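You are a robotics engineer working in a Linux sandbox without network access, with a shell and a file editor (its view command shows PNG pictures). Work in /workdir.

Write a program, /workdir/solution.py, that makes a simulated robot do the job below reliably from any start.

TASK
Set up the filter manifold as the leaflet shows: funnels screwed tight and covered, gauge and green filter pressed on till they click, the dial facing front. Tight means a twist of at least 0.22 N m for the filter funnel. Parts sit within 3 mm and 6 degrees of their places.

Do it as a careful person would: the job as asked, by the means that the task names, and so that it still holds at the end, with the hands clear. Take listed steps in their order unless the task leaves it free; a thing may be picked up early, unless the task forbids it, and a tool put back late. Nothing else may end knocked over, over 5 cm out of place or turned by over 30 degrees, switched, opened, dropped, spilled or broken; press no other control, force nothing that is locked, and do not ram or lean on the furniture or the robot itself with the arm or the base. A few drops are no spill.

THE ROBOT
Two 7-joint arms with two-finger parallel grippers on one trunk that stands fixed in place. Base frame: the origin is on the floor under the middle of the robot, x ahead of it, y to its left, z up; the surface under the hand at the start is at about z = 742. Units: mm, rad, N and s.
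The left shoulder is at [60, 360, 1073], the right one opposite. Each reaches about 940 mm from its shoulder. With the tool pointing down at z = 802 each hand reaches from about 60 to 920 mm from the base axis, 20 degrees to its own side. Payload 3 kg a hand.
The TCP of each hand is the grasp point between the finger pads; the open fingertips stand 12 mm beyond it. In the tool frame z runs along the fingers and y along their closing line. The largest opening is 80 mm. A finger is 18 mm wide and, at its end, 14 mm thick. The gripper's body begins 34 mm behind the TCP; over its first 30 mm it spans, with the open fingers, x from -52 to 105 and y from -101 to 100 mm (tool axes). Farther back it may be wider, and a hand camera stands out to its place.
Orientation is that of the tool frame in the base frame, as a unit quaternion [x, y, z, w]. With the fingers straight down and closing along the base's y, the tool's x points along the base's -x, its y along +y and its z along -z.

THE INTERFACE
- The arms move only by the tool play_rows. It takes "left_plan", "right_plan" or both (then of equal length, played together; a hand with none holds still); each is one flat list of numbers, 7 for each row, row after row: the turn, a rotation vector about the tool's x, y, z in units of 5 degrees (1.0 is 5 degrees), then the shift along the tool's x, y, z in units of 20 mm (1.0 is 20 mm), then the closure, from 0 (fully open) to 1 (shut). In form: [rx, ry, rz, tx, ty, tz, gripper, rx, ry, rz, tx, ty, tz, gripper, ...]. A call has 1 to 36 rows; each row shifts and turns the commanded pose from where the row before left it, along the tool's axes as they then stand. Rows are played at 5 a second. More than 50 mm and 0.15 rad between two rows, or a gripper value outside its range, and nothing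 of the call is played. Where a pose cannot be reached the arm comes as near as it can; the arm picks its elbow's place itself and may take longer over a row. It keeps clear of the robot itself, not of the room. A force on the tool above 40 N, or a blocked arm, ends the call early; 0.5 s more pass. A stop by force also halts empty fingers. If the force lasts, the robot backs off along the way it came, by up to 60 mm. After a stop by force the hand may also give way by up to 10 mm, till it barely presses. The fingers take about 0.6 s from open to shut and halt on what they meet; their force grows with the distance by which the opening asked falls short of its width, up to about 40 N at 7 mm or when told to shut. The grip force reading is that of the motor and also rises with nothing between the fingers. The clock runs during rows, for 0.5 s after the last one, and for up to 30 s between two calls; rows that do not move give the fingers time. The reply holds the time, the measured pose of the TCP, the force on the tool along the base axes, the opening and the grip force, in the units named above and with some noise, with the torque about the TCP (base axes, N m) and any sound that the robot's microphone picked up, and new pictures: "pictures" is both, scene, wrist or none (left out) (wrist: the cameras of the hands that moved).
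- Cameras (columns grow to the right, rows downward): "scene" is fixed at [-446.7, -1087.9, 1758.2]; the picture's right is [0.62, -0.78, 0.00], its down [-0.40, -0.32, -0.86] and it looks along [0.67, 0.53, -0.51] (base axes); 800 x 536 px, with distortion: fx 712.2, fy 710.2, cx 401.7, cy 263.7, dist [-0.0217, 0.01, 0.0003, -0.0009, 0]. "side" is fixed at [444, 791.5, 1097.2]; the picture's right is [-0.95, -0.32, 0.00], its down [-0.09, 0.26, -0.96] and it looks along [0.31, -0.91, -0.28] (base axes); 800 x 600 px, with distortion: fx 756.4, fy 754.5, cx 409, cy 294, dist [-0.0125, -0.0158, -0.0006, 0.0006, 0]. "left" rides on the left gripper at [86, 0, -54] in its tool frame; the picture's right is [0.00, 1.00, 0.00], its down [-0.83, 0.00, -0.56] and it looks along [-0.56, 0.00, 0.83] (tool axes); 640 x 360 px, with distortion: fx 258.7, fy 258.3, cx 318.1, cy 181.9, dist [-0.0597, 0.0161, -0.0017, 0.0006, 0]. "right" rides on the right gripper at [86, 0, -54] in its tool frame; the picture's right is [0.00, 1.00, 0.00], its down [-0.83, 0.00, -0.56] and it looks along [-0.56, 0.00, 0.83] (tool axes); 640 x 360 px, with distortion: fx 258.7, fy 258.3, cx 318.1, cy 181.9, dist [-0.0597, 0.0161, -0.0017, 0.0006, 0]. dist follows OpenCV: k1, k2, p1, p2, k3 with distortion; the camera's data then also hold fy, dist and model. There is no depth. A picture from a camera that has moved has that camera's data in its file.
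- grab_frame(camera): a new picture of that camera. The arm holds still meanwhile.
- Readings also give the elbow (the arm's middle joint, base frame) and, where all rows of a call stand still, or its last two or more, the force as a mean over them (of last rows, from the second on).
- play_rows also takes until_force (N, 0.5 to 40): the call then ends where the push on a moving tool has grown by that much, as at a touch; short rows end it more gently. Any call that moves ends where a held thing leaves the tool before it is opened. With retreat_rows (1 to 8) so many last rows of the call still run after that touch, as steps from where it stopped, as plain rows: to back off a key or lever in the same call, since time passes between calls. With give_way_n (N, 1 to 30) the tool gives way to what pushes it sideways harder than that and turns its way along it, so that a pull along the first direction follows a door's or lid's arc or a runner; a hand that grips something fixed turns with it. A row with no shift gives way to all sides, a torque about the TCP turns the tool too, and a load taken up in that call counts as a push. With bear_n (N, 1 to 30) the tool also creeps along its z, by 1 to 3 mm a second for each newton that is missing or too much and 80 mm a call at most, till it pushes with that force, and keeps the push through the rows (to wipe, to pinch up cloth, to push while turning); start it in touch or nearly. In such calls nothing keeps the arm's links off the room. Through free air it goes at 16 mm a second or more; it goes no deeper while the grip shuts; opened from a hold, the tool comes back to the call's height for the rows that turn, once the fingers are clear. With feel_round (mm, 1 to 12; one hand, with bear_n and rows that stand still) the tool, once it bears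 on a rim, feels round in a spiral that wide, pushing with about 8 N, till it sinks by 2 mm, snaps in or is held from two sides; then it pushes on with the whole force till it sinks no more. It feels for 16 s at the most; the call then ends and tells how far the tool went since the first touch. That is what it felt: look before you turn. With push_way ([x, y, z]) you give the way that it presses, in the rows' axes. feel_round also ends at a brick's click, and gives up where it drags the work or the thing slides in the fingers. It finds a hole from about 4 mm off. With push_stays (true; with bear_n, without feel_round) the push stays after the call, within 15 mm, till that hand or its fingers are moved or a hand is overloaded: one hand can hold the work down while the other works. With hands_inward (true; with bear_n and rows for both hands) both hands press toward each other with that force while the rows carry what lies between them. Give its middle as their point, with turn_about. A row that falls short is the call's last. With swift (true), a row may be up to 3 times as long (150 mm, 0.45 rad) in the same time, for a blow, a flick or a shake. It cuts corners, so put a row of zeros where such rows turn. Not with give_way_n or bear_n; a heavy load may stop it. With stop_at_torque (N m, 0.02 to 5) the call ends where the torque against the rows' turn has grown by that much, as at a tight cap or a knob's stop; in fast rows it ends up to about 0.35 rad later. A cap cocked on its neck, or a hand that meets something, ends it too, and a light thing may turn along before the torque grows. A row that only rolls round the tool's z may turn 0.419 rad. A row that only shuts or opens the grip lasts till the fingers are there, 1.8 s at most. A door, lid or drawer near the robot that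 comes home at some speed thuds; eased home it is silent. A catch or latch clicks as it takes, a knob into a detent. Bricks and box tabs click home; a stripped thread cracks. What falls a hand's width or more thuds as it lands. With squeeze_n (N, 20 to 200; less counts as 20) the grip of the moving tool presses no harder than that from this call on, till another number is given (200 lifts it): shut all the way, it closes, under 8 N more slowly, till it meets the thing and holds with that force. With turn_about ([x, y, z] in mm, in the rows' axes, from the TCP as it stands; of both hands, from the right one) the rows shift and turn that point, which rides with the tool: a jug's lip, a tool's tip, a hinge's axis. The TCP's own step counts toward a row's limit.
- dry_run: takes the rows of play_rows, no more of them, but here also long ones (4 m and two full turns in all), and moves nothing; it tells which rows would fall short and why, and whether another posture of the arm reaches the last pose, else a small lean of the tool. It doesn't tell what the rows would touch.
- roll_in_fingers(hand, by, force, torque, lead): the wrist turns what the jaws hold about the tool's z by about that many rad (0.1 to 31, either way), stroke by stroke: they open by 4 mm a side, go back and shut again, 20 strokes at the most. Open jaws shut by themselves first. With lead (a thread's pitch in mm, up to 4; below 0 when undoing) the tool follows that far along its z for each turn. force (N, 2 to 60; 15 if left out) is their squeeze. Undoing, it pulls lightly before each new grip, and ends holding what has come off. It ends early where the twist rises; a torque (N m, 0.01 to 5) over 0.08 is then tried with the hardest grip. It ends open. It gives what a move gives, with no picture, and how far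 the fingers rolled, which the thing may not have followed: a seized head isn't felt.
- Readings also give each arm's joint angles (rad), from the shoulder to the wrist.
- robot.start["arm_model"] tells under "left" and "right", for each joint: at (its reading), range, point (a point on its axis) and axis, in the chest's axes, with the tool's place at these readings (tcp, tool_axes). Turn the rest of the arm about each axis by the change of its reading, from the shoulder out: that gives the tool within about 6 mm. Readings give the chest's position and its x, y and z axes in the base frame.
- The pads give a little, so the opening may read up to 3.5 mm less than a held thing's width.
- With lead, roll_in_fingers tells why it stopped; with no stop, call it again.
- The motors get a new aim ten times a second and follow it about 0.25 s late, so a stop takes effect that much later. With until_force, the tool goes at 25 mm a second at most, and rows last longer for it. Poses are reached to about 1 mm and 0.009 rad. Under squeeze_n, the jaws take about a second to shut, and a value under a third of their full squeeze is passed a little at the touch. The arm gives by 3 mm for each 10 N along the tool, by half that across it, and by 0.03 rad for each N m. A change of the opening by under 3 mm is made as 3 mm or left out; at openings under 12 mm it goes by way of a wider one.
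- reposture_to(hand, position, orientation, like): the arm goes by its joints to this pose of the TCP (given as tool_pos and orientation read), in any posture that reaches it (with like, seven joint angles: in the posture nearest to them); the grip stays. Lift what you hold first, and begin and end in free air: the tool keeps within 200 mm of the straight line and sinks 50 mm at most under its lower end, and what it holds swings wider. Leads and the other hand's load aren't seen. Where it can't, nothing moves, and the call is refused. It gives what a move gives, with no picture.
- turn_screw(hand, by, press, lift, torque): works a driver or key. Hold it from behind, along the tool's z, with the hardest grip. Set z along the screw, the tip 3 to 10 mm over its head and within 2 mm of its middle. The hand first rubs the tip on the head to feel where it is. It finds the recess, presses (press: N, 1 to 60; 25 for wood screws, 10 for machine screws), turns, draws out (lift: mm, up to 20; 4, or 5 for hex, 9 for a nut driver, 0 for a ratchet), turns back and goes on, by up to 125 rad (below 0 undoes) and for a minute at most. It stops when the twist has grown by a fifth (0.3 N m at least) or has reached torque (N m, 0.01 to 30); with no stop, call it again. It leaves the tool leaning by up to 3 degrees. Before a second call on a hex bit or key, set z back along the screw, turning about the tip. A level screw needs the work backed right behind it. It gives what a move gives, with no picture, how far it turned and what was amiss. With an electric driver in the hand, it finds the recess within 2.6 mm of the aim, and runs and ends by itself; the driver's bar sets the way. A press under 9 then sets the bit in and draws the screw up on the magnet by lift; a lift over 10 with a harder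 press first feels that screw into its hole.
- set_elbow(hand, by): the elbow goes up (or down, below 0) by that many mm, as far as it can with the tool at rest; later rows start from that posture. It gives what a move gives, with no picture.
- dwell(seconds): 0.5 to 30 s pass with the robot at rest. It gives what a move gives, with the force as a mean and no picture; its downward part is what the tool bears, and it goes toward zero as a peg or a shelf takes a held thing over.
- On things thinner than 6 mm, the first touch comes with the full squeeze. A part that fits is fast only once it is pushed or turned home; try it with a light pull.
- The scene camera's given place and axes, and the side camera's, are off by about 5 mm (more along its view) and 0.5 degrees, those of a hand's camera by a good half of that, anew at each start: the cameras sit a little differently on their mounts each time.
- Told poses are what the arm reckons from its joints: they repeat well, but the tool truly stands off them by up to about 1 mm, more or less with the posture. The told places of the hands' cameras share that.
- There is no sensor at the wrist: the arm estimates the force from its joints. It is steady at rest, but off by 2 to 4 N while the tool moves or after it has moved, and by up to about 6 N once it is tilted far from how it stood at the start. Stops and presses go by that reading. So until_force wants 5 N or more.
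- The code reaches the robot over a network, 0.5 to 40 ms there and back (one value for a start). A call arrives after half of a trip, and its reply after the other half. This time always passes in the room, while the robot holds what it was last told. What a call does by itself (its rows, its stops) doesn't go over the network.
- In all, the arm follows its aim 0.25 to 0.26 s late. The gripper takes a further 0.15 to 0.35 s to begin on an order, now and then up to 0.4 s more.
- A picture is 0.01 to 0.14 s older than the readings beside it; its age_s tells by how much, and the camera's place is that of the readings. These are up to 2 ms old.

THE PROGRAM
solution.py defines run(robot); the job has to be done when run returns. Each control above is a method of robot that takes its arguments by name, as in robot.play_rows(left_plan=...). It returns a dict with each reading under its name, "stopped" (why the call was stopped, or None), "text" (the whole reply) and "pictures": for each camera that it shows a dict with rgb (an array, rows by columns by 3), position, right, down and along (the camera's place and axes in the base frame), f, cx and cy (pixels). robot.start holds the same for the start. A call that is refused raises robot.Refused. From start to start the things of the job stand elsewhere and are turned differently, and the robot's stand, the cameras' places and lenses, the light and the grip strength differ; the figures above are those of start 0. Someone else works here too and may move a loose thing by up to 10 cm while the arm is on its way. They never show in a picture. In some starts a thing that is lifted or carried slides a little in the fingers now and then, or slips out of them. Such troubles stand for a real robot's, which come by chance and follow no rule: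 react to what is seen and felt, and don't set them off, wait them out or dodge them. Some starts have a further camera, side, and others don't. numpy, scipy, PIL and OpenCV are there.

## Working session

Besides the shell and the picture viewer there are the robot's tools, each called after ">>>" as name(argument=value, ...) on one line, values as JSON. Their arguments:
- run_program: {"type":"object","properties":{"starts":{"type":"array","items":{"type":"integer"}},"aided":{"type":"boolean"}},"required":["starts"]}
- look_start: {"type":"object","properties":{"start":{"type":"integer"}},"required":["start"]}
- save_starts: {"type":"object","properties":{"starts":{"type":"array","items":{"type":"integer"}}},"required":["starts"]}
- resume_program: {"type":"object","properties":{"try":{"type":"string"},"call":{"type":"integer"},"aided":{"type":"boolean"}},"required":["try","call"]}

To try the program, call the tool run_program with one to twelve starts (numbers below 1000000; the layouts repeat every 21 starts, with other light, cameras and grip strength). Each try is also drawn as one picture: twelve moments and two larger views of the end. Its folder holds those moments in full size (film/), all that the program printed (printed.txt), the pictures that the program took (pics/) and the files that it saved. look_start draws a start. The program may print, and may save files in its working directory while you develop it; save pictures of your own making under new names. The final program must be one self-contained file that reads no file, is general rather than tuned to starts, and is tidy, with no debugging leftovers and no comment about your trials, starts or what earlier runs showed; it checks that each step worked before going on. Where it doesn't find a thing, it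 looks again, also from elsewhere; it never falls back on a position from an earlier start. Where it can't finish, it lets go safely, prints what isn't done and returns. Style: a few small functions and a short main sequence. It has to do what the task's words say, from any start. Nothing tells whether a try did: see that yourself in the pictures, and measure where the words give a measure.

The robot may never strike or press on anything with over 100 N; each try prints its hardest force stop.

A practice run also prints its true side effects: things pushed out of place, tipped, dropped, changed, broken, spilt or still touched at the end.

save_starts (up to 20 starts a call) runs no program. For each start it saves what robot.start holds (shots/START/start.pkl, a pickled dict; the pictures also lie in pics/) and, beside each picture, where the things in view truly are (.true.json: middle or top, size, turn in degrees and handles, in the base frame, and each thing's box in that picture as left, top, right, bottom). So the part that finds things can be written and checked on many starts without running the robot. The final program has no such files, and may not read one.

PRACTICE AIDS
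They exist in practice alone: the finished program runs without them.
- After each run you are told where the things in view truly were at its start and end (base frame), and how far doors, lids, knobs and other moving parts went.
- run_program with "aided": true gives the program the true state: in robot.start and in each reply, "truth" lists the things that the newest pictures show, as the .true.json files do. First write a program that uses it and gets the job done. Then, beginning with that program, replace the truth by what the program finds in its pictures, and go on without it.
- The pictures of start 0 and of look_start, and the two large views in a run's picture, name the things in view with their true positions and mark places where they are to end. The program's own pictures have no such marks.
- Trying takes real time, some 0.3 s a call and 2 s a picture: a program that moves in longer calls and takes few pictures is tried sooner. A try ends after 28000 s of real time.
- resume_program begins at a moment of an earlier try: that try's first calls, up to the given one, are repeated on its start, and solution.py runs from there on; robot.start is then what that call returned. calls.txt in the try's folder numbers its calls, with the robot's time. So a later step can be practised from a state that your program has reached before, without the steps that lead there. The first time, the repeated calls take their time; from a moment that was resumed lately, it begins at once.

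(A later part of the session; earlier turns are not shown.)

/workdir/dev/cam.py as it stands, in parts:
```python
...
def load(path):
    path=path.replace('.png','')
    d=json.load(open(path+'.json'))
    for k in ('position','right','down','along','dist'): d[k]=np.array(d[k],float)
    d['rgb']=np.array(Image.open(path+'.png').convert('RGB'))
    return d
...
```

View /workdir/dev/ends024.png

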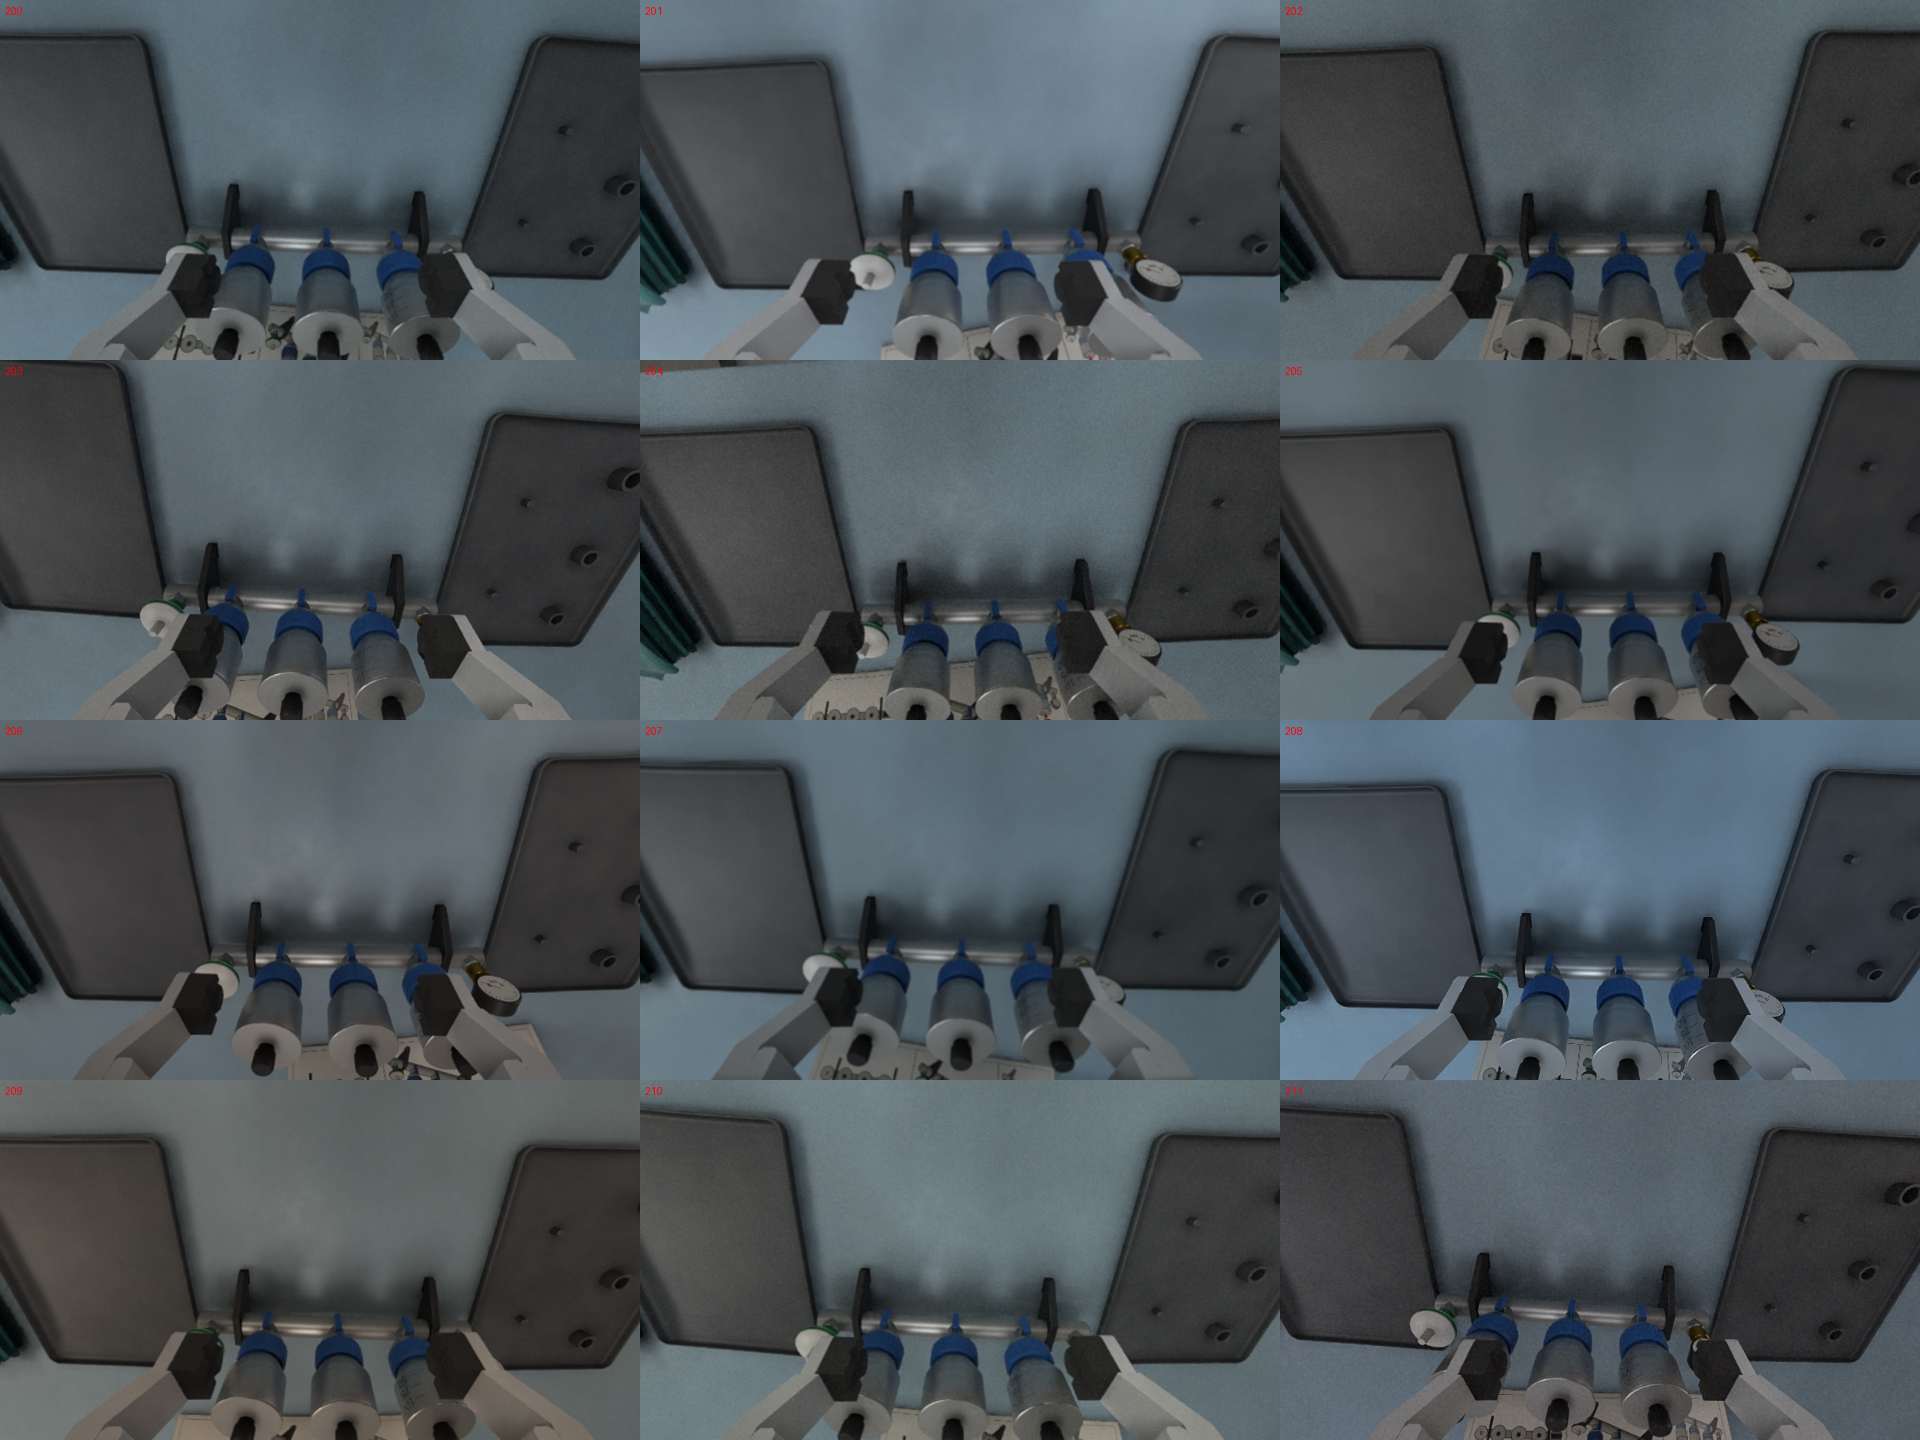

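>>> run_program(starts=[212,213,214,215,216,217,218,219,220,221,222,223], aided=false)

```text
start 212: the program ran to its end; ended at 839 s after 318 calls; force stops 0; side effects: none; picture: runs/025_start212/film.png
truly, at the start (base frame, mm): membrane support middle [653.0, 192.0, 761.0], turned -95.0 degrees; funnel cover middle [613.0, -556.0, 762.0], turned -96.0 degrees; membrane support middle [753.0, 183.0, 761.0], turned -95.0 degrees; funnel cover middle [712.0, -566.0, 762.0], turned -96.0 degrees; membrane support middle [852.0, 174.0, 761.0], turned -95.0 degrees; funnel cover middle [812.0, -577.0, 762.0], turned -96.0 degrees; filter funnel middle [625.0, -446.0, 787.0], turned -96.0 degrees; filter funnel middle [724.0, -457.0, 787.0], turned -96.0 degrees; filter funnel middle [823.0, -467.0, 787.0], turned -96.0 degrees; vacuum gauge middle [679.0, 84.0, 781.0], turned -95.0 degrees; pump guard filter middle [809.0, 73.0, 771.0], turned -95.0 degrees; green plug middle [650.0, 325.0, 751.0], turned -6.0 degrees; membrane tray middle [748.0, 128.0, 754.0], turned -95.0 degrees; white plug middle [685.0, 322.0, 751.0], turned -6.0 degrees; red plug middle [718.0, 318.0, 751.0], turned -6.0 degrees; yellow plug middle [749.0, 315.0, 751.0], turned -6.0 degrees
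truly, at the end (base frame, mm): membrane support middle [817.0, -125.0, 830.0], turned -106.0 degrees; funnel cover middle [818.0, -124.0, 911.0], turned -77.0 degrees; membrane support middle [808.0, -206.0, 830.0], turned -101.0 degrees; funnel cover middle [809.0, -205.0, 911.0], turned -81.0 degrees; membrane support middle [799.0, -287.0, 830.0], turned -106.0 degrees; funnel cover middle [800.0, -286.0, 911.0], turned -82.0 degrees; filter funnel middle [817.0, -124.0, 863.0], turned -39.0 degrees; filter funnel middle [808.0, -206.0, 863.0], turned 3.0 degrees; filter funnel middle [799.0, -287.0, 863.0], turned 29.0 degrees; vacuum gauge middle [825.0, -54.0, 833.0], turned -96.0 degrees; pump guard filter middle [792.0, -357.0, 823.0], turned -82.0 degrees; bench fermenter middle [843.0, 469.0, 826.0], turned -96.0 degrees; funnel tray middle [718.0, -511.0, 750.0], turned -96.0 degrees; green plug middle [650.0, 325.0, 751.0], turned -6.0 degrees; white plug middle [685.0, 322.0, 751.0], turned -6.0 degrees; red plug middle [718.0, 318.0, 751.0], turned -6.0 degrees

start 213: the program ran to its end; ended at 883 s after 330 calls; force stops 0; side effects: none; picture: runs/025_start213/film.png
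truly, at the start (base frame, mm): membrane support middle [631.0, 237.0, 756.0], turned -95.0 degrees; funnel cover middle [626.0, -510.0, 757.0], turned -94.0 degrees; membrane support middle [730.0, 228.0, 756.0], turned -95.0 degrees; funnel cover middle [726.0, -517.0, 757.0], turned -94.0 degrees; membrane support middle [830.0, 219.0, 756.0], turned -95.0 degrees; funnel cover middle [826.0, -525.0, 757.0], turned -94.0 degrees; filter funnel middle [634.0, -400.0, 782.0], turned -94.0 degrees; filter funnel middle [734.0, -407.0, 782.0], turned -94.0 degrees; filter funnel middle [834.0, -415.0, 782.0], turned -94.0 degrees; vacuum gauge middle [656.0, 130.0, 776.0], turned -95.0 degrees; pump guard filter middle [785.0, 118.0, 766.0], turned -95.0 degrees; funnel tray middle [730.0, -462.0, 745.0], turned -94.0 degrees; green plug middle [637.0, 371.0, 746.0], turned -4.0 degrees; white plug middle [673.0, 369.0, 746.0], turned -4.0 degrees; filter manifold middle [822.0, -151.0, 783.0], turned -94.0 degrees; membrane tray middle [725.0, 173.0, 749.0], turned -95.0 degrees
truly, at the end (base frame, mm): membrane support middle [826.0, -69.0, 825.0], turned -99.0 degrees; funnel cover middle [816.0, -233.0, 906.0], turned -83.0 degrees; membrane support middle [815.0, -233.0, 825.0], turned -115.0 degrees; funnel cover middle [820.0, -151.0, 906.0], turned -83.0 degrees; membrane support middle [820.0, -151.0, 825.0], turned -109.0 degrees; funnel cover middle [827.0, -69.0, 906.0], turned -73.0 degrees; filter funnel middle [826.0, -69.0, 858.0], turned -35.0 degrees; filter funnel middle [821.0, -151.0, 858.0], turned -6.0 degrees; filter funnel middle [815.0, -233.0, 858.0], turned -20.0 degrees; vacuum gauge middle [831.0, 0.0, 828.0], turned -94.0 degrees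; pump guard filter middle [811.0, -303.0, 818.0], turned -74.0 degrees; green plug middle [637.0, 371.0, 746.0], turned -4.0 degrees; white plug middle [673.0, 369.0, 746.0], turned -4.0 degrees; bench fermenter middle [823.0, 523.0, 821.0], turned -94.0 degrees; funnel tray middle [730.0, -462.0, 745.0], turned -94.0 degrees; red plug middle [706.0, 367.0, 746.0], turned -4.0 degrees
Looking again: the filter funnel is not where it was.

start 214: the program ran to its end; ended at 856 s after 337 calls; force stops 0; side effects: none; picture: runs/025_start214/film.png
truly, at the start (base frame, mm): membrane support middle [608.0, 294.0, 768.0], turned -89.0 degrees; funnel cover middle [631.0, -450.0, 768.0], turned -88.0 degrees; membrane support middle [708.0, 296.0, 768.0], turned -89.0 degrees; funnel cover middle [731.0, -446.0, 768.0], turned -88.0 degrees; membrane support middle [808.0, 297.0, 768.0], turned -89.0 degrees; funnel cover middle [831.0, -442.0, 768.0], turned -88.0 degrees; filter funnel middle [626.0, -340.0, 794.0], turned -88.0 degrees; filter funnel middle [726.0, -336.0, 794.0], turned -88.0 degrees; filter funnel middle [826.0, -332.0, 794.0], turned -88.0 degrees; vacuum gauge middle [645.0, 190.0, 787.0], turned -89.0 degrees; pump guard filter middle [775.0, 192.0, 778.0], turned -89.0 degrees; green plug middle [593.0, 434.0, 757.0], turned 1.0 degrees; funnel tray middle [728.0, -391.0, 757.0], turned -88.0 degrees; filter manifold middle [819.0, -72.0, 795.0], turned -89.0 degrees; white plug middle [629.0, 434.0, 757.0], turned 1.0 degrees; membrane tray middle [709.0, 241.0, 760.0], turned -89.0 degrees
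truly, at the end (base frame, mm): membrane support middle [818.0, 10.0, 837.0], turned -73.0 degrees; funnel cover middle [818.0, 10.0, 917.0], turned -61.0 degrees; membrane support middle [818.0, -72.0, 837.0], turned -104.0 degrees; funnel cover middle [819.0, -72.0, 917.0], turned -71.0 degrees; membrane support middle [819.0, -154.0, 837.0], turned -133.0 degrees; funnel cover middle [820.0, -154.0, 917.0], turned -77.0 degrees; filter funnel middle [817.0, 10.0, 870.0], turned -25.0 degrees; filter funnel middle [819.0, -72.0, 870.0], turned -3.0 degrees; filter funnel middle [820.0, -154.0, 870.0], turned -11.0 degrees; vacuum gauge middle [816.0, 80.0, 840.0], turned -89.0 degrees; pump guard filter middle [821.0, -224.0, 830.0], turned -73.0 degrees; white plug middle [629.0, 434.0, 757.0], turned 1.0 degrees; red plug middle [662.0, 435.0, 757.0], turned 1.0 degrees; green plug middle [593.0, 434.0, 757.0], turned 1.0 degrees; yellow plug middle [692.0, 436.0, 757.0], turned 1.0 degrees; bench fermenter middle [766.0, 600.0, 832.0], turned -89.0 degrees

start 215: the program ran to its end; ended at 871 s after 341 calls; force stops 0; side effects: none; picture: runs/025_start215/film.png
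truly, at the start (base frame, mm): membrane support middle [663.0, 263.0, 756.0], turned -90.0 degrees; funnel cover middle [643.0, -494.0, 756.0], turned -92.0 degrees; membrane support middle [763.0, 263.0, 756.0], turned -90.0 degrees; funnel cover middle [743.0, -498.0, 756.0], turned -92.0 degrees; membrane support middle [863.0, 262.0, 756.0], turned -90.0 degrees; funnel cover middle [843.0, -501.0, 756.0], turned -92.0 degrees; filter funnel middle [647.0, -384.0, 782.0], turned -92.0 degrees; filter funnel middle [747.0, -388.0, 782.0], turned -92.0 degrees; filter funnel middle [847.0, -391.0, 782.0], turned -92.0 degrees; vacuum gauge middle [698.0, 158.0, 775.0], turned -90.0 degrees; pump guard filter middle [828.0, 157.0, 766.0], turned -90.0 degrees; green plug middle [618.0, 388.0, 745.0], turned -1.0 degrees; white plug middle [653.0, 388.0, 745.0], turned -1.0 degrees; filter manifold middle [824.0, -126.0, 783.0], turned -91.0 degrees; red plug middle [686.0, 387.0, 745.0], turned -1.0 degrees; yellow plug middle [717.0, 387.0, 745.0], turned -1.0 degrees
truly, at the end (base frame, mm): membrane support middle [824.0, -45.0, 825.0], turned -103.0 degrees; funnel cover middle [826.0, -45.0, 905.0], turned -74.0 degrees; membrane support middle [821.0, -126.0, 825.0], turned -108.0 degrees; funnel cover middle [821.0, -126.0, 905.0], turned -79.0 degrees; membrane support middle [819.0, -208.0, 825.0], turned -117.0 degrees; funnel cover middle [819.0, -208.0, 905.0], turned -80.0 degrees; filter funnel middle [825.0, -44.0, 858.0], turned -37.0 degrees; filter funnel middle [822.0, -126.0, 858.0], turned -1.0 degrees; filter funnel middle [819.0, -208.0, 858.0], turned 2.0 degrees; vacuum gauge middle [827.0, 26.0, 827.0], turned -93.0 degrees; pump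 guard filter middle [816.0, -278.0, 818.0], turned -58.0 degrees; bench fermenter middle [797.0, 548.0, 820.0], turned -91.0 degrees; white plug middle [653.0, 388.0, 745.0], turned -1.0 degrees; green plug middle [618.0, 388.0, 745.0], turned -1.0 degrees; red plug middle [686.0, 387.0, 745.0], turned -1.0 degrees; yellow plug middle [717.0, 387.0, 745.0], turned -1.0 degrees

start 216: the program ran to its end; ended at 890 s after 340 calls; force stops 0; side effects: none; picture: runs/025_start216/film.png
truly, at the start (base frame, mm): membrane support middle [612.0, 303.0, 758.0], turned -86.0 degrees; funnel cover middle [652.0, -439.0, 759.0], turned -87.0 degrees; membrane support middle [711.0, 310.0, 758.0], turned -86.0 degrees; funnel cover middle [752.0, -434.0, 759.0], turned -87.0 degrees; membrane support middle [811.0, 318.0, 758.0], turned -86.0 degrees; funnel cover middle [852.0, -430.0, 759.0], turned -87.0 degrees; filter funnel middle [647.0, -329.0, 784.0], turned -87.0 degrees; filter funnel middle [747.0, -324.0, 784.0], turned -87.0 degrees; filter funnel middle [847.0, -320.0, 784.0], turned -87.0 degrees; vacuum gauge middle [655.0, 201.0, 778.0], turned -86.0 degrees; pump guard filter middle [784.0, 211.0, 768.0], turned -86.0 degrees; white plug middle [612.0, 440.0, 747.0], turned 2.0 degrees; green plug middle [577.0, 439.0, 747.0], turned 2.0 degrees; red plug middle [645.0, 441.0, 747.0], turned 2.0 degrees; yellow plug middle [676.0, 442.0, 747.0], turned 2.0 degrees; membrane tray middle [716.0, 255.0, 751.0], turned -86.0 degrees
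truly, at the end (base frame, mm): membrane support middle [809.0, 17.0, 827.0], turned -135.0 degrees; funnel cover middle [809.0, 18.0, 908.0], turned -66.0 degrees; membrane support middle [812.0, -147.0, 827.0], turned -105.0 degrees; funnel cover middle [811.0, -64.0, 908.0], turned -71.0 degrees; membrane support middle [810.0, -64.0, 827.0], turned -105.0 degrees; funnel cover middle [813.0, -147.0, 908.0], turned -75.0 degrees; filter funnel middle [809.0, 18.0, 860.0], turned -23.0 degrees; filter funnel middle [811.0, -64.0, 860.0], turned 0.0 degrees; filter funnel middle [812.0, -146.0, 860.0], turned -20.0 degrees; vacuum gauge middle [808.0, 87.0, 830.0], turned -89.0 degrees; pump guard filter middle [814.0, -216.0, 820.0], turned -59.0 degrees; red plug middle [645.0, 441.0, 747.0], turned 2.0 degrees; white plug middle [612.0, 440.0, 747.0], turned 2.0 degrees; yellow plug middle [676.0, 442.0, 747.0], turned 2.0 degrees; green plug middle [577.0, 439.0, 747.0], turned 2.0 degrees; bench fermenter middle [747.0, 608.0, 823.0], turned -88.0 degrees
Looking again: the funnel cover is not where it was.

start 217: the program ran to its end; ended at 926 s after 352 calls; force stops 0; side effects: none; picture: runs/025_start217/film.png
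truly, at the start (base frame, mm): membrane support middle [651.0, 259.0, 757.0], turned -96.0 degrees; funnel cover middle [648.0, -498.0, 758.0], turned -93.0 degrees; membrane support middle [750.0, 248.0, 757.0], turned -96.0 degrees; funnel cover middle [748.0, -502.0, 758.0], turned -93.0 degrees; membrane support middle [849.0, 237.0, 757.0], turned -96.0 degrees; funnel cover middle [848.0, -507.0, 758.0], turned -93.0 degrees; filter funnel middle [653.0, -388.0, 783.0], turned -93.0 degrees; filter funnel middle [753.0, -392.0, 783.0], turned -93.0 degrees; filter funnel middle [853.0, -397.0, 783.0], turned -93.0 degrees; vacuum gauge middle [674.0, 151.0, 777.0], turned -96.0 degrees; pump guard filter middle [803.0, 136.0, 767.0], turned -96.0 degrees; filter manifold middle [825.0, -135.0, 784.0], turned -93.0 degrees; green plug middle [632.0, 384.0, 747.0], turned -3.0 degrees; white plug middle [667.0, 382.0, 747.0], turned -3.0 degrees; membrane tray middle [744.0, 193.0, 750.0], turned -96.0 degrees; red plug middle [700.0, 381.0, 747.0], turned -3.0 degrees
truly, at the end (base frame, mm): membrane support middle [828.0, -56.0, 826.0], turned -100.0 degrees; funnel cover middle [830.0, -56.0, 907.0], turned -73.0 degrees; membrane support middle [824.0, -137.0, 826.0], turned -104.0 degrees; funnel cover middle [824.0, -137.0, 907.0], turned -81.0 degrees; membrane support middle [819.0, -219.0, 826.0], turned -95.0 degrees; funnel cover middle [820.0, -219.0, 907.0], turned -72.0 degrees; filter funnel middle [829.0, -55.0, 859.0], turned -32.0 degrees; filter funnel middle [824.0, -137.0, 859.0], turned -4.0 degrees; filter funnel middle [819.0, -219.0, 859.0], turned 23.0 degrees; vacuum gauge middle [833.0, 14.0, 829.0], turned -93.0 degrees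; pump guard filter middle [815.0, -289.0, 819.0], turned -75.0 degrees; green plug middle [632.0, 384.0, 747.0], turned -3.0 degrees; white plug middle [667.0, 382.0, 747.0], turned -3.0 degrees; bench fermenter middle [815.0, 539.0, 822.0], turned -93.0 degrees; red plug middle [700.0, 381.0, 747.0], turned -3.0 degrees; yellow plug middle [731.0, 379.0, 747.0], turned -3.0 degrees
Looking again: the funnel cover slipped out of the fingers.

start 218: the program ran to its end; ended at 880 s after 340 calls; force stops 0; side effects: none; picture: runs/025_start218/film.png
truly, at the start (base frame, mm): membrane support middle [651.0, 291.0, 761.0], turned -90.0 degrees; funnel cover middle [645.0, -462.0, 761.0], turned -89.0 degrees; membrane support middle [751.0, 292.0, 761.0], turned -90.0 degrees; funnel cover middle [745.0, -461.0, 761.0], turned -89.0 degrees; membrane support middle [851.0, 292.0, 761.0], turned -90.0 degrees; funnel cover middle [845.0, -460.0, 761.0], turned -89.0 degrees; filter funnel middle [644.0, -352.0, 787.0], turned -89.0 degrees; filter funnel middle [744.0, -351.0, 787.0], turned -89.0 degrees; filter funnel middle [844.0, -350.0, 787.0], turned -89.0 degrees; vacuum gauge middle [687.0, 187.0, 780.0], turned -90.0 degrees; pump guard filter middle [817.0, 187.0, 771.0], turned -90.0 degrees; green plug middle [592.0, 417.0, 750.0], turned 2.0 degrees; white plug middle [628.0, 418.0, 750.0], turned 2.0 degrees; red plug middle [661.0, 419.0, 750.0], turned 2.0 degrees; filter manifold middle [824.0, -86.0, 788.0], turned -88.0 degrees; membrane tray middle [752.0, 237.0, 753.0], turned -90.0 degrees
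truly, at the end (base frame, mm): membrane support middle [821.0, -5.0, 830.0], turned -88.0 degrees; funnel cover middle [822.0, -6.0, 910.0], turned -63.0 degrees; membrane support middle [822.0, -87.0, 830.0], turned -103.0 degrees; funnel cover middle [823.0, -87.0, 910.0], turned -73.0 degrees; membrane support middle [825.0, -169.0, 830.0], turned -93.0 degrees; funnel cover middle [826.0, -170.0, 910.0], turned -78.0 degrees; filter funnel middle [821.0, -5.0, 863.0], turned -24.0 degrees; filter funnel middle [823.0, -87.0, 863.0], turned -5.0 degrees; filter funnel middle [825.0, -169.0, 863.0], turned -2.0 degrees; vacuum gauge middle [819.0, 64.0, 832.0], turned -88.0 degrees; pump guard filter middle [827.0, -239.0, 823.0], turned -48.0 degrees; white plug middle [628.0, 418.0, 750.0], turned 2.0 degrees; red plug middle [661.0, 419.0, 750.0], turned 2.0 degrees; bench fermenter middle [764.0, 586.0, 825.0], turned -88.0 degrees; green plug middle [592.0, 417.0, 750.0], turned 2.0 degrees; yellow plug middle [691.0, 420.0, 750.0], turned 2.0 degrees

start 219: the program ran to its end; ended at 859 s after 328 calls; force stops 0; side effects: none; picture: runs/025_start219/film.png
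truly, at the start (base frame, mm): membrane support middle [662.0, 272.0, 760.0], turned -92.0 degrees; funnel cover middle [645.0, -480.0, 760.0], turned -91.0 degrees; membrane support middle [762.0, 269.0, 760.0], turned -92.0 degrees; funnel cover middle [745.0, -483.0, 760.0], turned -91.0 degrees; membrane support middle [862.0, 265.0, 760.0], turned -92.0 degrees; funnel cover middle [845.0, -485.0, 760.0], turned -91.0 degrees; filter funnel middle [648.0, -370.0, 786.0], turned -91.0 degrees; filter funnel middle [748.0, -373.0, 786.0], turned -91.0 degrees; filter funnel middle [848.0, -375.0, 786.0], turned -91.0 degrees; vacuum gauge middle [693.0, 166.0, 779.0], turned -92.0 degrees; pump guard filter middle [823.0, 161.0, 770.0], turned -92.0 degrees; green plug middle [608.0, 401.0, 749.0], turned -1.0 degrees; white plug middle [643.0, 400.0, 749.0], turned -1.0 degrees; red plug middle [676.0, 399.0, 749.0], turned -1.0 degrees; membrane tray middle [760.0, 214.0, 752.0], turned -92.0 degrees; yellow plug middle [707.0, 398.0, 749.0], turned -1.0 degrees
truly, at the end (base frame, mm): membrane support middle [815.0, -33.0, 829.0], turned -89.0 degrees; funnel cover middle [816.0, -32.0, 909.0], turned -73.0 degrees; membrane support middle [812.0, -114.0, 829.0], turned -110.0 degrees; funnel cover middle [813.0, -114.0, 909.0], turned -79.0 degrees; membrane support middle [809.0, -196.0, 829.0], turned -109.0 degrees; funnel cover middle [810.0, -196.0, 909.0], turned -78.0 degrees; filter funnel middle [815.0, -32.0, 862.0], turned -31.0 degrees; filter funnel middle [812.0, -114.0, 862.0], turned 6.0 degrees; filter funnel middle [809.0, -196.0, 862.0], turned 34.0 degrees; vacuum gauge middle [818.0, 38.0, 831.0], turned -92.0 degrees; pump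 guard filter middle [807.0, -266.0, 822.0], turned -54.0 degrees; bench fermenter middle [787.0, 560.0, 824.0], turned -91.0 degrees; white plug middle [643.0, 400.0, 749.0], turned -1.0 degrees; green plug middle [608.0, 401.0, 749.0], turned -1.0 degrees; red plug middle [676.0, 399.0, 749.0], turned -1.0 degrees; yellow plug middle [707.0, 398.0, 749.0], turned -1.0 degrees

start 220: the program ran to its end; ended at 275 s after 80 calls; force stops 0; side effects: vm guard on the floor; picture: runs/025_start220/film.png
truly, at the start (base frame, mm): membrane support middle [663.0, 246.0, 763.0], turned -97.0 degrees; funnel cover middle [597.0, -506.0, 763.0], turned -96.0 degrees; membrane support middle [762.0, 233.0, 763.0], turned -97.0 degrees; funnel cover middle [697.0, -517.0, 763.0], turned -96.0 degrees; membrane support middle [862.0, 220.0, 763.0], turned -97.0 degrees; funnel cover middle [796.0, -528.0, 763.0], turned -96.0 degrees; filter funnel middle [609.0, -397.0, 789.0], turned -96.0 degrees; filter funnel middle [709.0, -408.0, 789.0], turned -96.0 degrees; filter funnel middle [808.0, -419.0, 789.0], turned -96.0 degrees; vacuum gauge middle [685.0, 137.0, 782.0], turned -97.0 degrees; pump guard filter middle [814.0, 121.0, 773.0], turned -97.0 degrees; membrane tray middle [756.0, 178.0, 755.0], turned -97.0 degrees; green plug middle [633.0, 373.0, 752.0], turned -5.0 degrees; filter manifold middle [803.0, -155.0, 790.0], turned -95.0 degrees; white plug middle [669.0, 370.0, 752.0], turned -5.0 degrees; funnel tray middle [703.0, -462.0, 752.0], turned -96.0 degrees
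truly, at the end (base frame, mm): membrane support middle [663.0, 246.0, 763.0], turned -97.0 degrees; funnel cover middle [597.0, -506.0, 763.0], turned -96.0 degrees; membrane support middle [763.0, 233.0, 763.0], turned -97.0 degrees; funnel cover middle [697.0, -517.0, 763.0], turned -96.0 degrees; membrane support middle [862.0, 220.0, 763.0], turned -97.0 degrees; funnel cover middle [796.0, -528.0, 763.0], turned -96.0 degrees; filter funnel middle [609.0, -397.0, 789.0], turned -96.0 degrees; filter funnel middle [709.0, -408.0, 789.0], turned -96.0 degrees; filter funnel middle [808.0, -419.0, 789.0], turned -96.0 degrees; vacuum gauge middle [816.0, -3.0, 835.0], turned -95.0 degrees; pump guard filter middle [117.0, -314.0, 26.0], turned -29.0 degrees; green plug middle [633.0, 373.0, 752.0], turned -5.0 degrees; funnel tray middle [703.0, -462.0, 752.0], turned -96.0 degrees; white plug middle [669.0, 370.0, 752.0], turned -5.0 degrees; bench fermenter middle [823.0, 519.0, 827.0], turned -95.0 degrees; red plug middle [701.0, 367.0, 752.0], turned -5.0 degrees
Looking again: the green filter slipped out of the fingers.
Not done: the green filter at -152 mm from the middle of the manifold.
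Not done: the membrane support at 81.5 mm from the middle of the manifold.
Not done: the membrane support at 0 mm from the middle of the manifold.
Not done: the membrane support at -81.5 mm from the middle of the manifold.
Not done: the filter funnel at 81.5 mm from the middle of the manifold.
Not done: the filter funnel at 0 mm from the middle of the manifold.
Not done: the filter funnel at -81.5 mm from the middle of the manifold.
Not done: the funnel cover at 81.5 mm from the middle of the manifold.
Not done: the funnel cover at 0 mm from the middle of the manifold.
Not done: the funnel cover at -81.5 mm from the middle of the manifold.

start 221: the program ran to its end; ended at 928 s after 342 calls; force stops 0; side effects: none; picture: runs/025_start221/film.png
truly, at the start (base frame, mm): membrane support middle [648.0, 280.0, 767.0], turned -94.0 degrees; funnel cover middle [630.0, -480.0, 767.0], turned -91.0 degrees; membrane support middle [747.0, 272.0, 767.0], turned -94.0 degrees; funnel cover middle [730.0, -481.0, 767.0], turned -91.0 degrees; membrane support middle [847.0, 265.0, 767.0], turned -94.0 degrees; funnel cover middle [830.0, -483.0, 767.0], turned -91.0 degrees; filter funnel middle [632.0, -370.0, 793.0], turned -91.0 degrees; filter funnel middle [732.0, -371.0, 793.0], turned -91.0 degrees; filter funnel middle [832.0, -373.0, 793.0], turned -91.0 degrees; vacuum gauge middle [675.0, 172.0, 786.0], turned -94.0 degrees; pump guard filter middle [805.0, 163.0, 777.0], turned -94.0 degrees; green plug middle [610.0, 404.0, 756.0], turned -1.0 degrees; white plug middle [646.0, 403.0, 756.0], turned -1.0 degrees; red plug middle [679.0, 402.0, 756.0], turned -1.0 degrees; filter manifold middle [813.0, -112.0, 794.0],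 turned -91.0 degrees; yellow plug middle [709.0, 401.0, 756.0], turned -1.0 degrees
truly, at the end (base frame, mm): membrane support middle [807.0, -194.0, 836.0], turned 55.0 degrees; funnel cover middle [816.0, -30.0, 916.0], turned -73.0 degrees; membrane support middle [815.0, -31.0, 836.0], turned -37.0 degrees; funnel cover middle [812.0, -112.0, 916.0], turned -79.0 degrees; membrane support middle [811.0, -112.0, 836.0], turned -22.0 degrees; funnel cover middle [808.0, -194.0, 916.0], turned -78.0 degrees; filter funnel middle [815.0, -30.0, 869.0], turned -32.0 degrees; filter funnel middle [811.0, -112.0, 869.0], turned 3.0 degrees; filter funnel middle [807.0, -194.0, 869.0], turned -18.0 degrees; vacuum gauge middle [819.0, 40.0, 838.0], turned -93.0 degrees; pump guard filter middle [804.0, -264.0, 829.0], turned -62.0 degrees; white plug middle [646.0, 403.0, 756.0], turned -1.0 degrees; green plug middle [610.0, 404.0, 756.0], turned -1.0 degrees; red plug middle [679.0, 402.0, 756.0], turned -1.0 degrees; bench fermenter middle [791.0, 562.0, 831.0], turned -91.0 degrees; yellow plug middle [709.0, 401.0, 756.0], turned -1.0 degrees
Looking again: the membrane support is not where it was.

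start 222: the program ran to its end; ended at 1102 s after 410 calls; force stops 0; side effects: none; picture: runs/025_start222/film.png
truly, at the start (base frame, mm): membrane support middle [634.0, 321.0, 754.0], turned -92.0 degrees; funnel cover middle [659.0, -435.0, 754.0], turned -88.0 degrees; membrane support middle [734.0, 318.0, 754.0], turned -92.0 degrees; funnel cover middle [759.0, -432.0, 754.0], turned -88.0 degrees; membrane support middle [834.0, 314.0, 754.0], turned -92.0 degrees; funnel cover middle [859.0, -429.0, 754.0], turned -88.0 degrees; filter funnel middle [656.0, -325.0, 780.0], turned -88.0 degrees; filter funnel middle [756.0, -322.0, 780.0], turned -88.0 degrees; filter funnel middle [856.0, -319.0, 780.0], turned -88.0 degrees; vacuum gauge middle [665.0, 215.0, 773.0], turned -92.0 degrees; pump guard filter middle [795.0, 211.0, 764.0], turned -92.0 degrees; membrane tray middle [732.0, 263.0, 746.0], turned -92.0 degrees; green plug middle [578.0, 443.0, 743.0], turned 2.0 degrees; white plug middle [614.0, 444.0, 743.0], turned 2.0 degrees; red plug middle [647.0, 445.0, 743.0], turned 2.0 degrees; yellow plug middle [677.0, 446.0, 743.0], turned 2.0 degrees
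truly, at the end (base frame, mm): membrane support middle [807.0, 20.0, 823.0], turned -136.0 degrees; funnel cover middle [808.0, 21.0, 903.0], turned -62.0 degrees; membrane support middle [807.0, -61.0, 823.0], turned -129.0 degrees; funnel cover middle [809.0, -61.0, 903.0], turned -68.0 degrees; membrane support middle [809.0, -142.0, 823.0], turned 176.0 degrees; funnel cover middle [810.0, -143.0, 903.0], turned -78.0 degrees; filter funnel middle [807.0, 21.0, 856.0], turned -24.0 degrees; filter funnel middle [808.0, -61.0, 856.0], turned 0.0 degrees; filter funnel middle [809.0, -143.0, 856.0], turned 12.0 degrees; vacuum gauge middle [806.0, 91.0, 825.0], turned -89.0 degrees; pump guard filter middle [809.0, -213.0, 816.0], turned -61.0 degrees; red plug middle [647.0, 445.0, 743.0], turned 2.0 degrees; white plug middle [614.0, 444.0, 743.0], turned 2.0 degrees; yellow plug middle [677.0, 446.0, 743.0], turned 2.0 degrees; green plug middle [578.0, 443.0, 743.0], turned 2.0 degrees; blue plug middle [713.0, 447.0, 743.0], turned 2.0 degrees
Looking again: the membrane support slipped out of the fingers.
Looking again: the membrane support slipped out of the fingers.
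Looking again: the membrane support slipped out of the fingers.

start 223: the program ran to its end; ended at 845 s after 326 calls; force stops 0; side effects: none; picture: runs/025_start223/film.png
truly, at the start (base frame, mm): membrane support middle [630.0, 275.0, 765.0], turned -90.0 degrees; funnel cover middle [650.0, -466.0, 766.0], turned -89.0 degrees; membrane support middle [729.0, 275.0, 765.0], turned -90.0 degrees; funnel cover middle [750.0, -464.0, 766.0], turned -89.0 degrees; membrane support middle [829.0, 276.0, 765.0], turned -90.0 degrees; funnel cover middle [850.0, -462.0, 766.0], turned -89.0 degrees; filter funnel middle [647.0, -356.0, 791.0], turned -89.0 degrees; filter funnel middle [747.0, -354.0, 791.0], turned -89.0 degrees; filter funnel middle [847.0, -352.0, 791.0], turned -89.0 degrees; vacuum gauge middle [665.0, 170.0, 785.0], turned -90.0 degrees; pump guard filter middle [795.0, 171.0, 775.0], turned -90.0 degrees; green plug middle [596.0, 414.0, 754.0], turned 1.0 degrees; white plug middle [631.0, 414.0, 754.0], turned 1.0 degrees; red plug middle [664.0, 415.0, 754.0], turned 1.0 degrees; yellow plug middle [695.0, 415.0, 754.0], turned 1.0 degrees; membrane tray middle [730.0, 220.0, 758.0], turned -90.0 degrees
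truly, at the end (base frame, mm): membrane support middle [821.0, -18.0, 834.0], turned -136.0 degrees; funnel cover middle [821.0, -18.0, 915.0], turned -72.0 degrees; membrane support middle [819.0, -100.0, 834.0], turned -91.0 degrees; funnel cover middle [820.0, -99.0, 915.0], turned -70.0 degrees; membrane support middle [818.0, -182.0, 834.0], turned -116.0 degrees; funnel cover middle [818.0, -181.0, 915.0], turned -74.0 degrees; filter funnel middle [821.0, -18.0, 867.0], turned -26.0 degrees; filter funnel middle [819.0, -100.0, 867.0], turned -6.0 degrees; filter funnel middle [818.0, -182.0, 867.0], turned -23.0 degrees; vacuum gauge middle [822.0, 52.0, 837.0], turned -91.0 degrees; pump guard filter middle [817.0, -252.0, 827.0], turned -61.0 degrees; white plug middle [631.0, 414.0, 754.0], turned 1.0 degrees; red plug middle [664.0, 415.0, 754.0], turned 1.0 degrees; bench fermenter middle [770.0, 579.0, 830.0], turned -89.0 degrees; green plug middle [596.0, 414.0, 754.0], turned 1.0 degrees; yellow plug middle [695.0, 415.0, 754.0], turned 1.0 degrees
```

View /workdir/runs/025_start220/film.png

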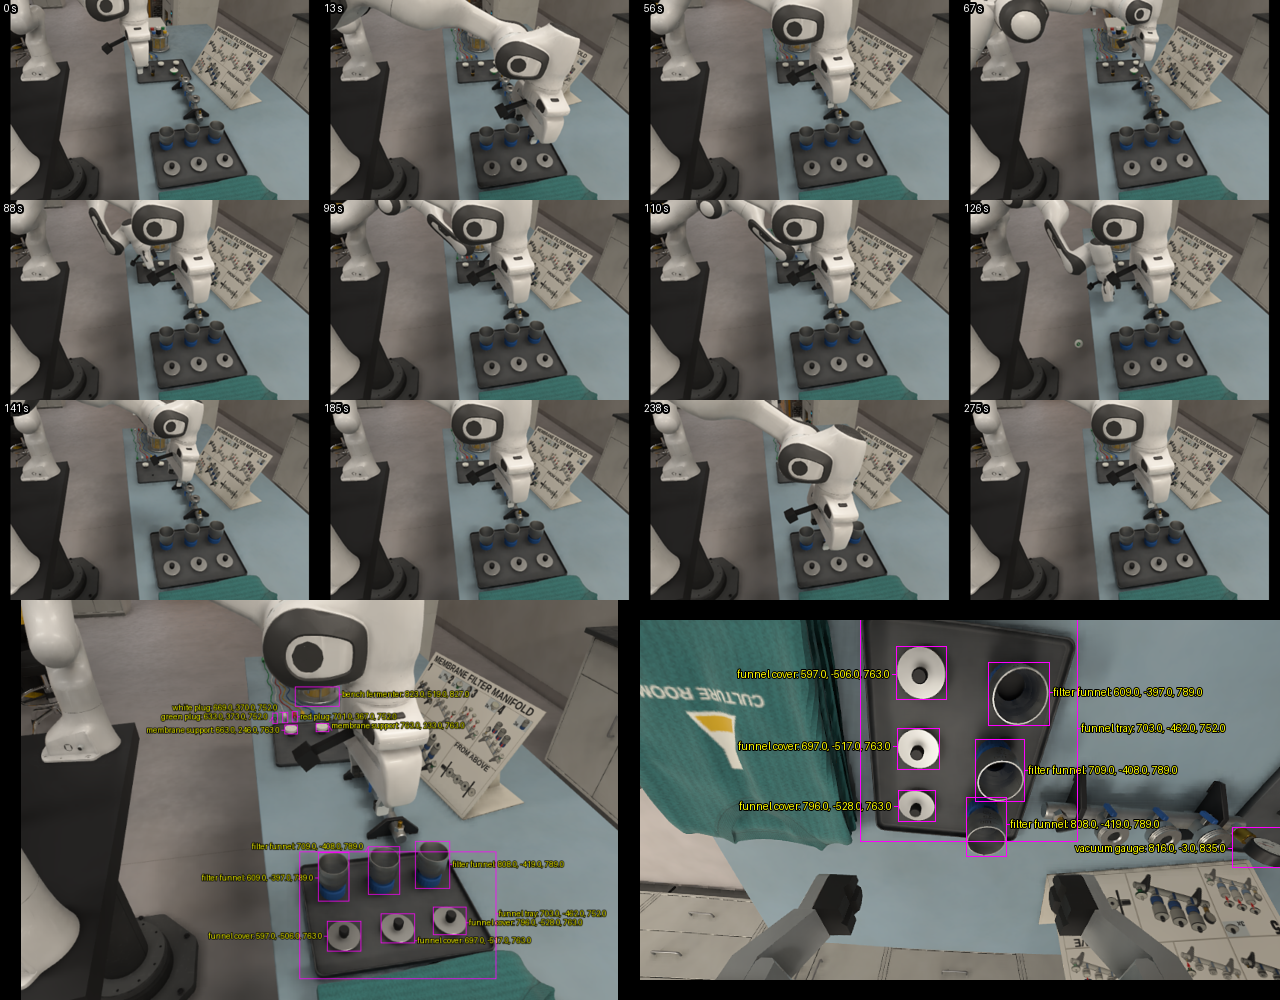

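```bash
cd /workdir && sed -n 1,60p runs/025_start220/calls.txt | tr '\n' ';' ; echo; ls runs/025_start220/pics | grep png | tr '\n' ' '; ls runs/025_start220/film; python3 - <<'E'
import json,glob
for f in sorted(glob.glob('/workdir/runs/025_start220/pics/*.json'))[4:30]:
    d=json.load(open(f)); print(f[-16:],[round(x) for x in d['position']])
E
```

```text
1 2.0 s play_rows;2 2.9 s play_rows;3 5.0 s play_rows;4 6.7 s play_rows;5 8.3 s play_rows;6 10.5 s play_rows;7 11.4 s play_rows;8 12.9 s play_rows;9 14.4 s play_rows;10 16.1 s play_rows;11 17.8 s play_rows;12 50.3 s play_rows;13 51.2 s play_rows;14 54.4 s play_rows;15 55.9 s play_rows;16 57.4 s play_rows;17 59.5 s play_rows;18 60.4 s play_rows;19 62.1 s play_rows;20 63.7 s play_rows;21 65.4 s play_rows;22 67.1 s play_rows;23 81.9 s play_rows;24 86.4 s play_rows;25 87.6 s play_rows;26 89.8 s play_rows;27 91.6 s play_rows;28 93.1 s play_rows;29 96.7 s play_rows;30 98.4 s play_rows;31 99.7 s play_rows;32 103.3 s play_rows;33 104.4 s play_rows;34 105.5 s play_rows;35 106.6 s play_rows;36 107.7 s play_rows;37 108.8 s play_rows;38 110.2 s play_rows;39 111.3 s play_rows;40 113.0 s play_rows;41 115.9 s play_rows;42 117.1 s play_rows;43 119.3 s play_rows;44 121.1 s play_rows;45 122.6 s play_rows;46 125.7 s play_rows;47 127.5 s play_rows;48 129.0 s play_rows;49 130.7 s play_rows;50 132.2 s play_rows;51 133.9 s play_rows;52 135.6 s play_rows;53 136.5 s play_rows;54 137.8 s play_rows;55 139.4 s play_rows;56 141.0 s play_rows;57 142.7 s play_rows;58 175.4 s play_rows;59 176.3 s play_rows;60 179.4 s play_rows;
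000_left.png 000_right.png 000_scene.png 000_side.png 003_left.png 004_left.png 006_left.png 009_right.png 011_right.png 012_right.png 013_right.png 017_left.png 018_left.png 020_left.png 023_right.png 025_right.png 026_right.png 027_right.png 031_left.png 032_left.png 038_left.png 039_left.png 053_left.png 054_left.png 063_left.png 064_left.png 065_left.png 069_right.png 070_right.png 071_right.png 073_right.png 077_left.png 078_left.png 079_left.png 083_right.png 084_right.png 085_right.png 086_right.png 090_left.png 091_left.png 092_left.png 095_right.png 097_right.png 098_right.png 099_right.png 00_0s.png
01_13s.png
02_56s.png
03_67s.png
04_88s.png
05_98s.png
06_110s.png
07_126s.png
08_141s.png
09_185s.png
10_238s.png
11_275s.png
cs/003_left.json [606, 21, 1044]
cs/004_left.json [606, 161, 1045]
cs/006_left.json [606, 301, 1045]
s/009_right.json [606, -540, 1043]
s/011_right.json [606, -399, 1044]
s/012_right.json [606, -259, 1044]
s/013_right.json [606, -120, 1045]
cs/017_left.json [659, 24, 1046]
cs/018_left.json [666, 162, 1048]
cs/020_left.json [666, 301, 1046]
s/023_right.json [666, -539, 1047]
s/025_right.json [666, -400, 1047]
s/026_right.json [664, -260, 1048]
s/027_right.json [666, -120, 1047]
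cs/031_left.json [585, 151, 880]
cs/032_left.json [584, 152, 833]
cs/038_left.json [715, 8, 910]
cs/039_left.json [715, 7, 886]
cs/053_left.json [726, 154, 889]
cs/054_left.json [725, 152, 841]
cs/063_left.json [606, 21, 1047]
cs/064_left.json [606, 162, 1048]
cs/065_left.json [606, 302, 1047]
s/069_right.json [606, -540, 1046]
s/070_right.json [605, -399, 1048]
s/071_right.json [606, -260, 1047]
```

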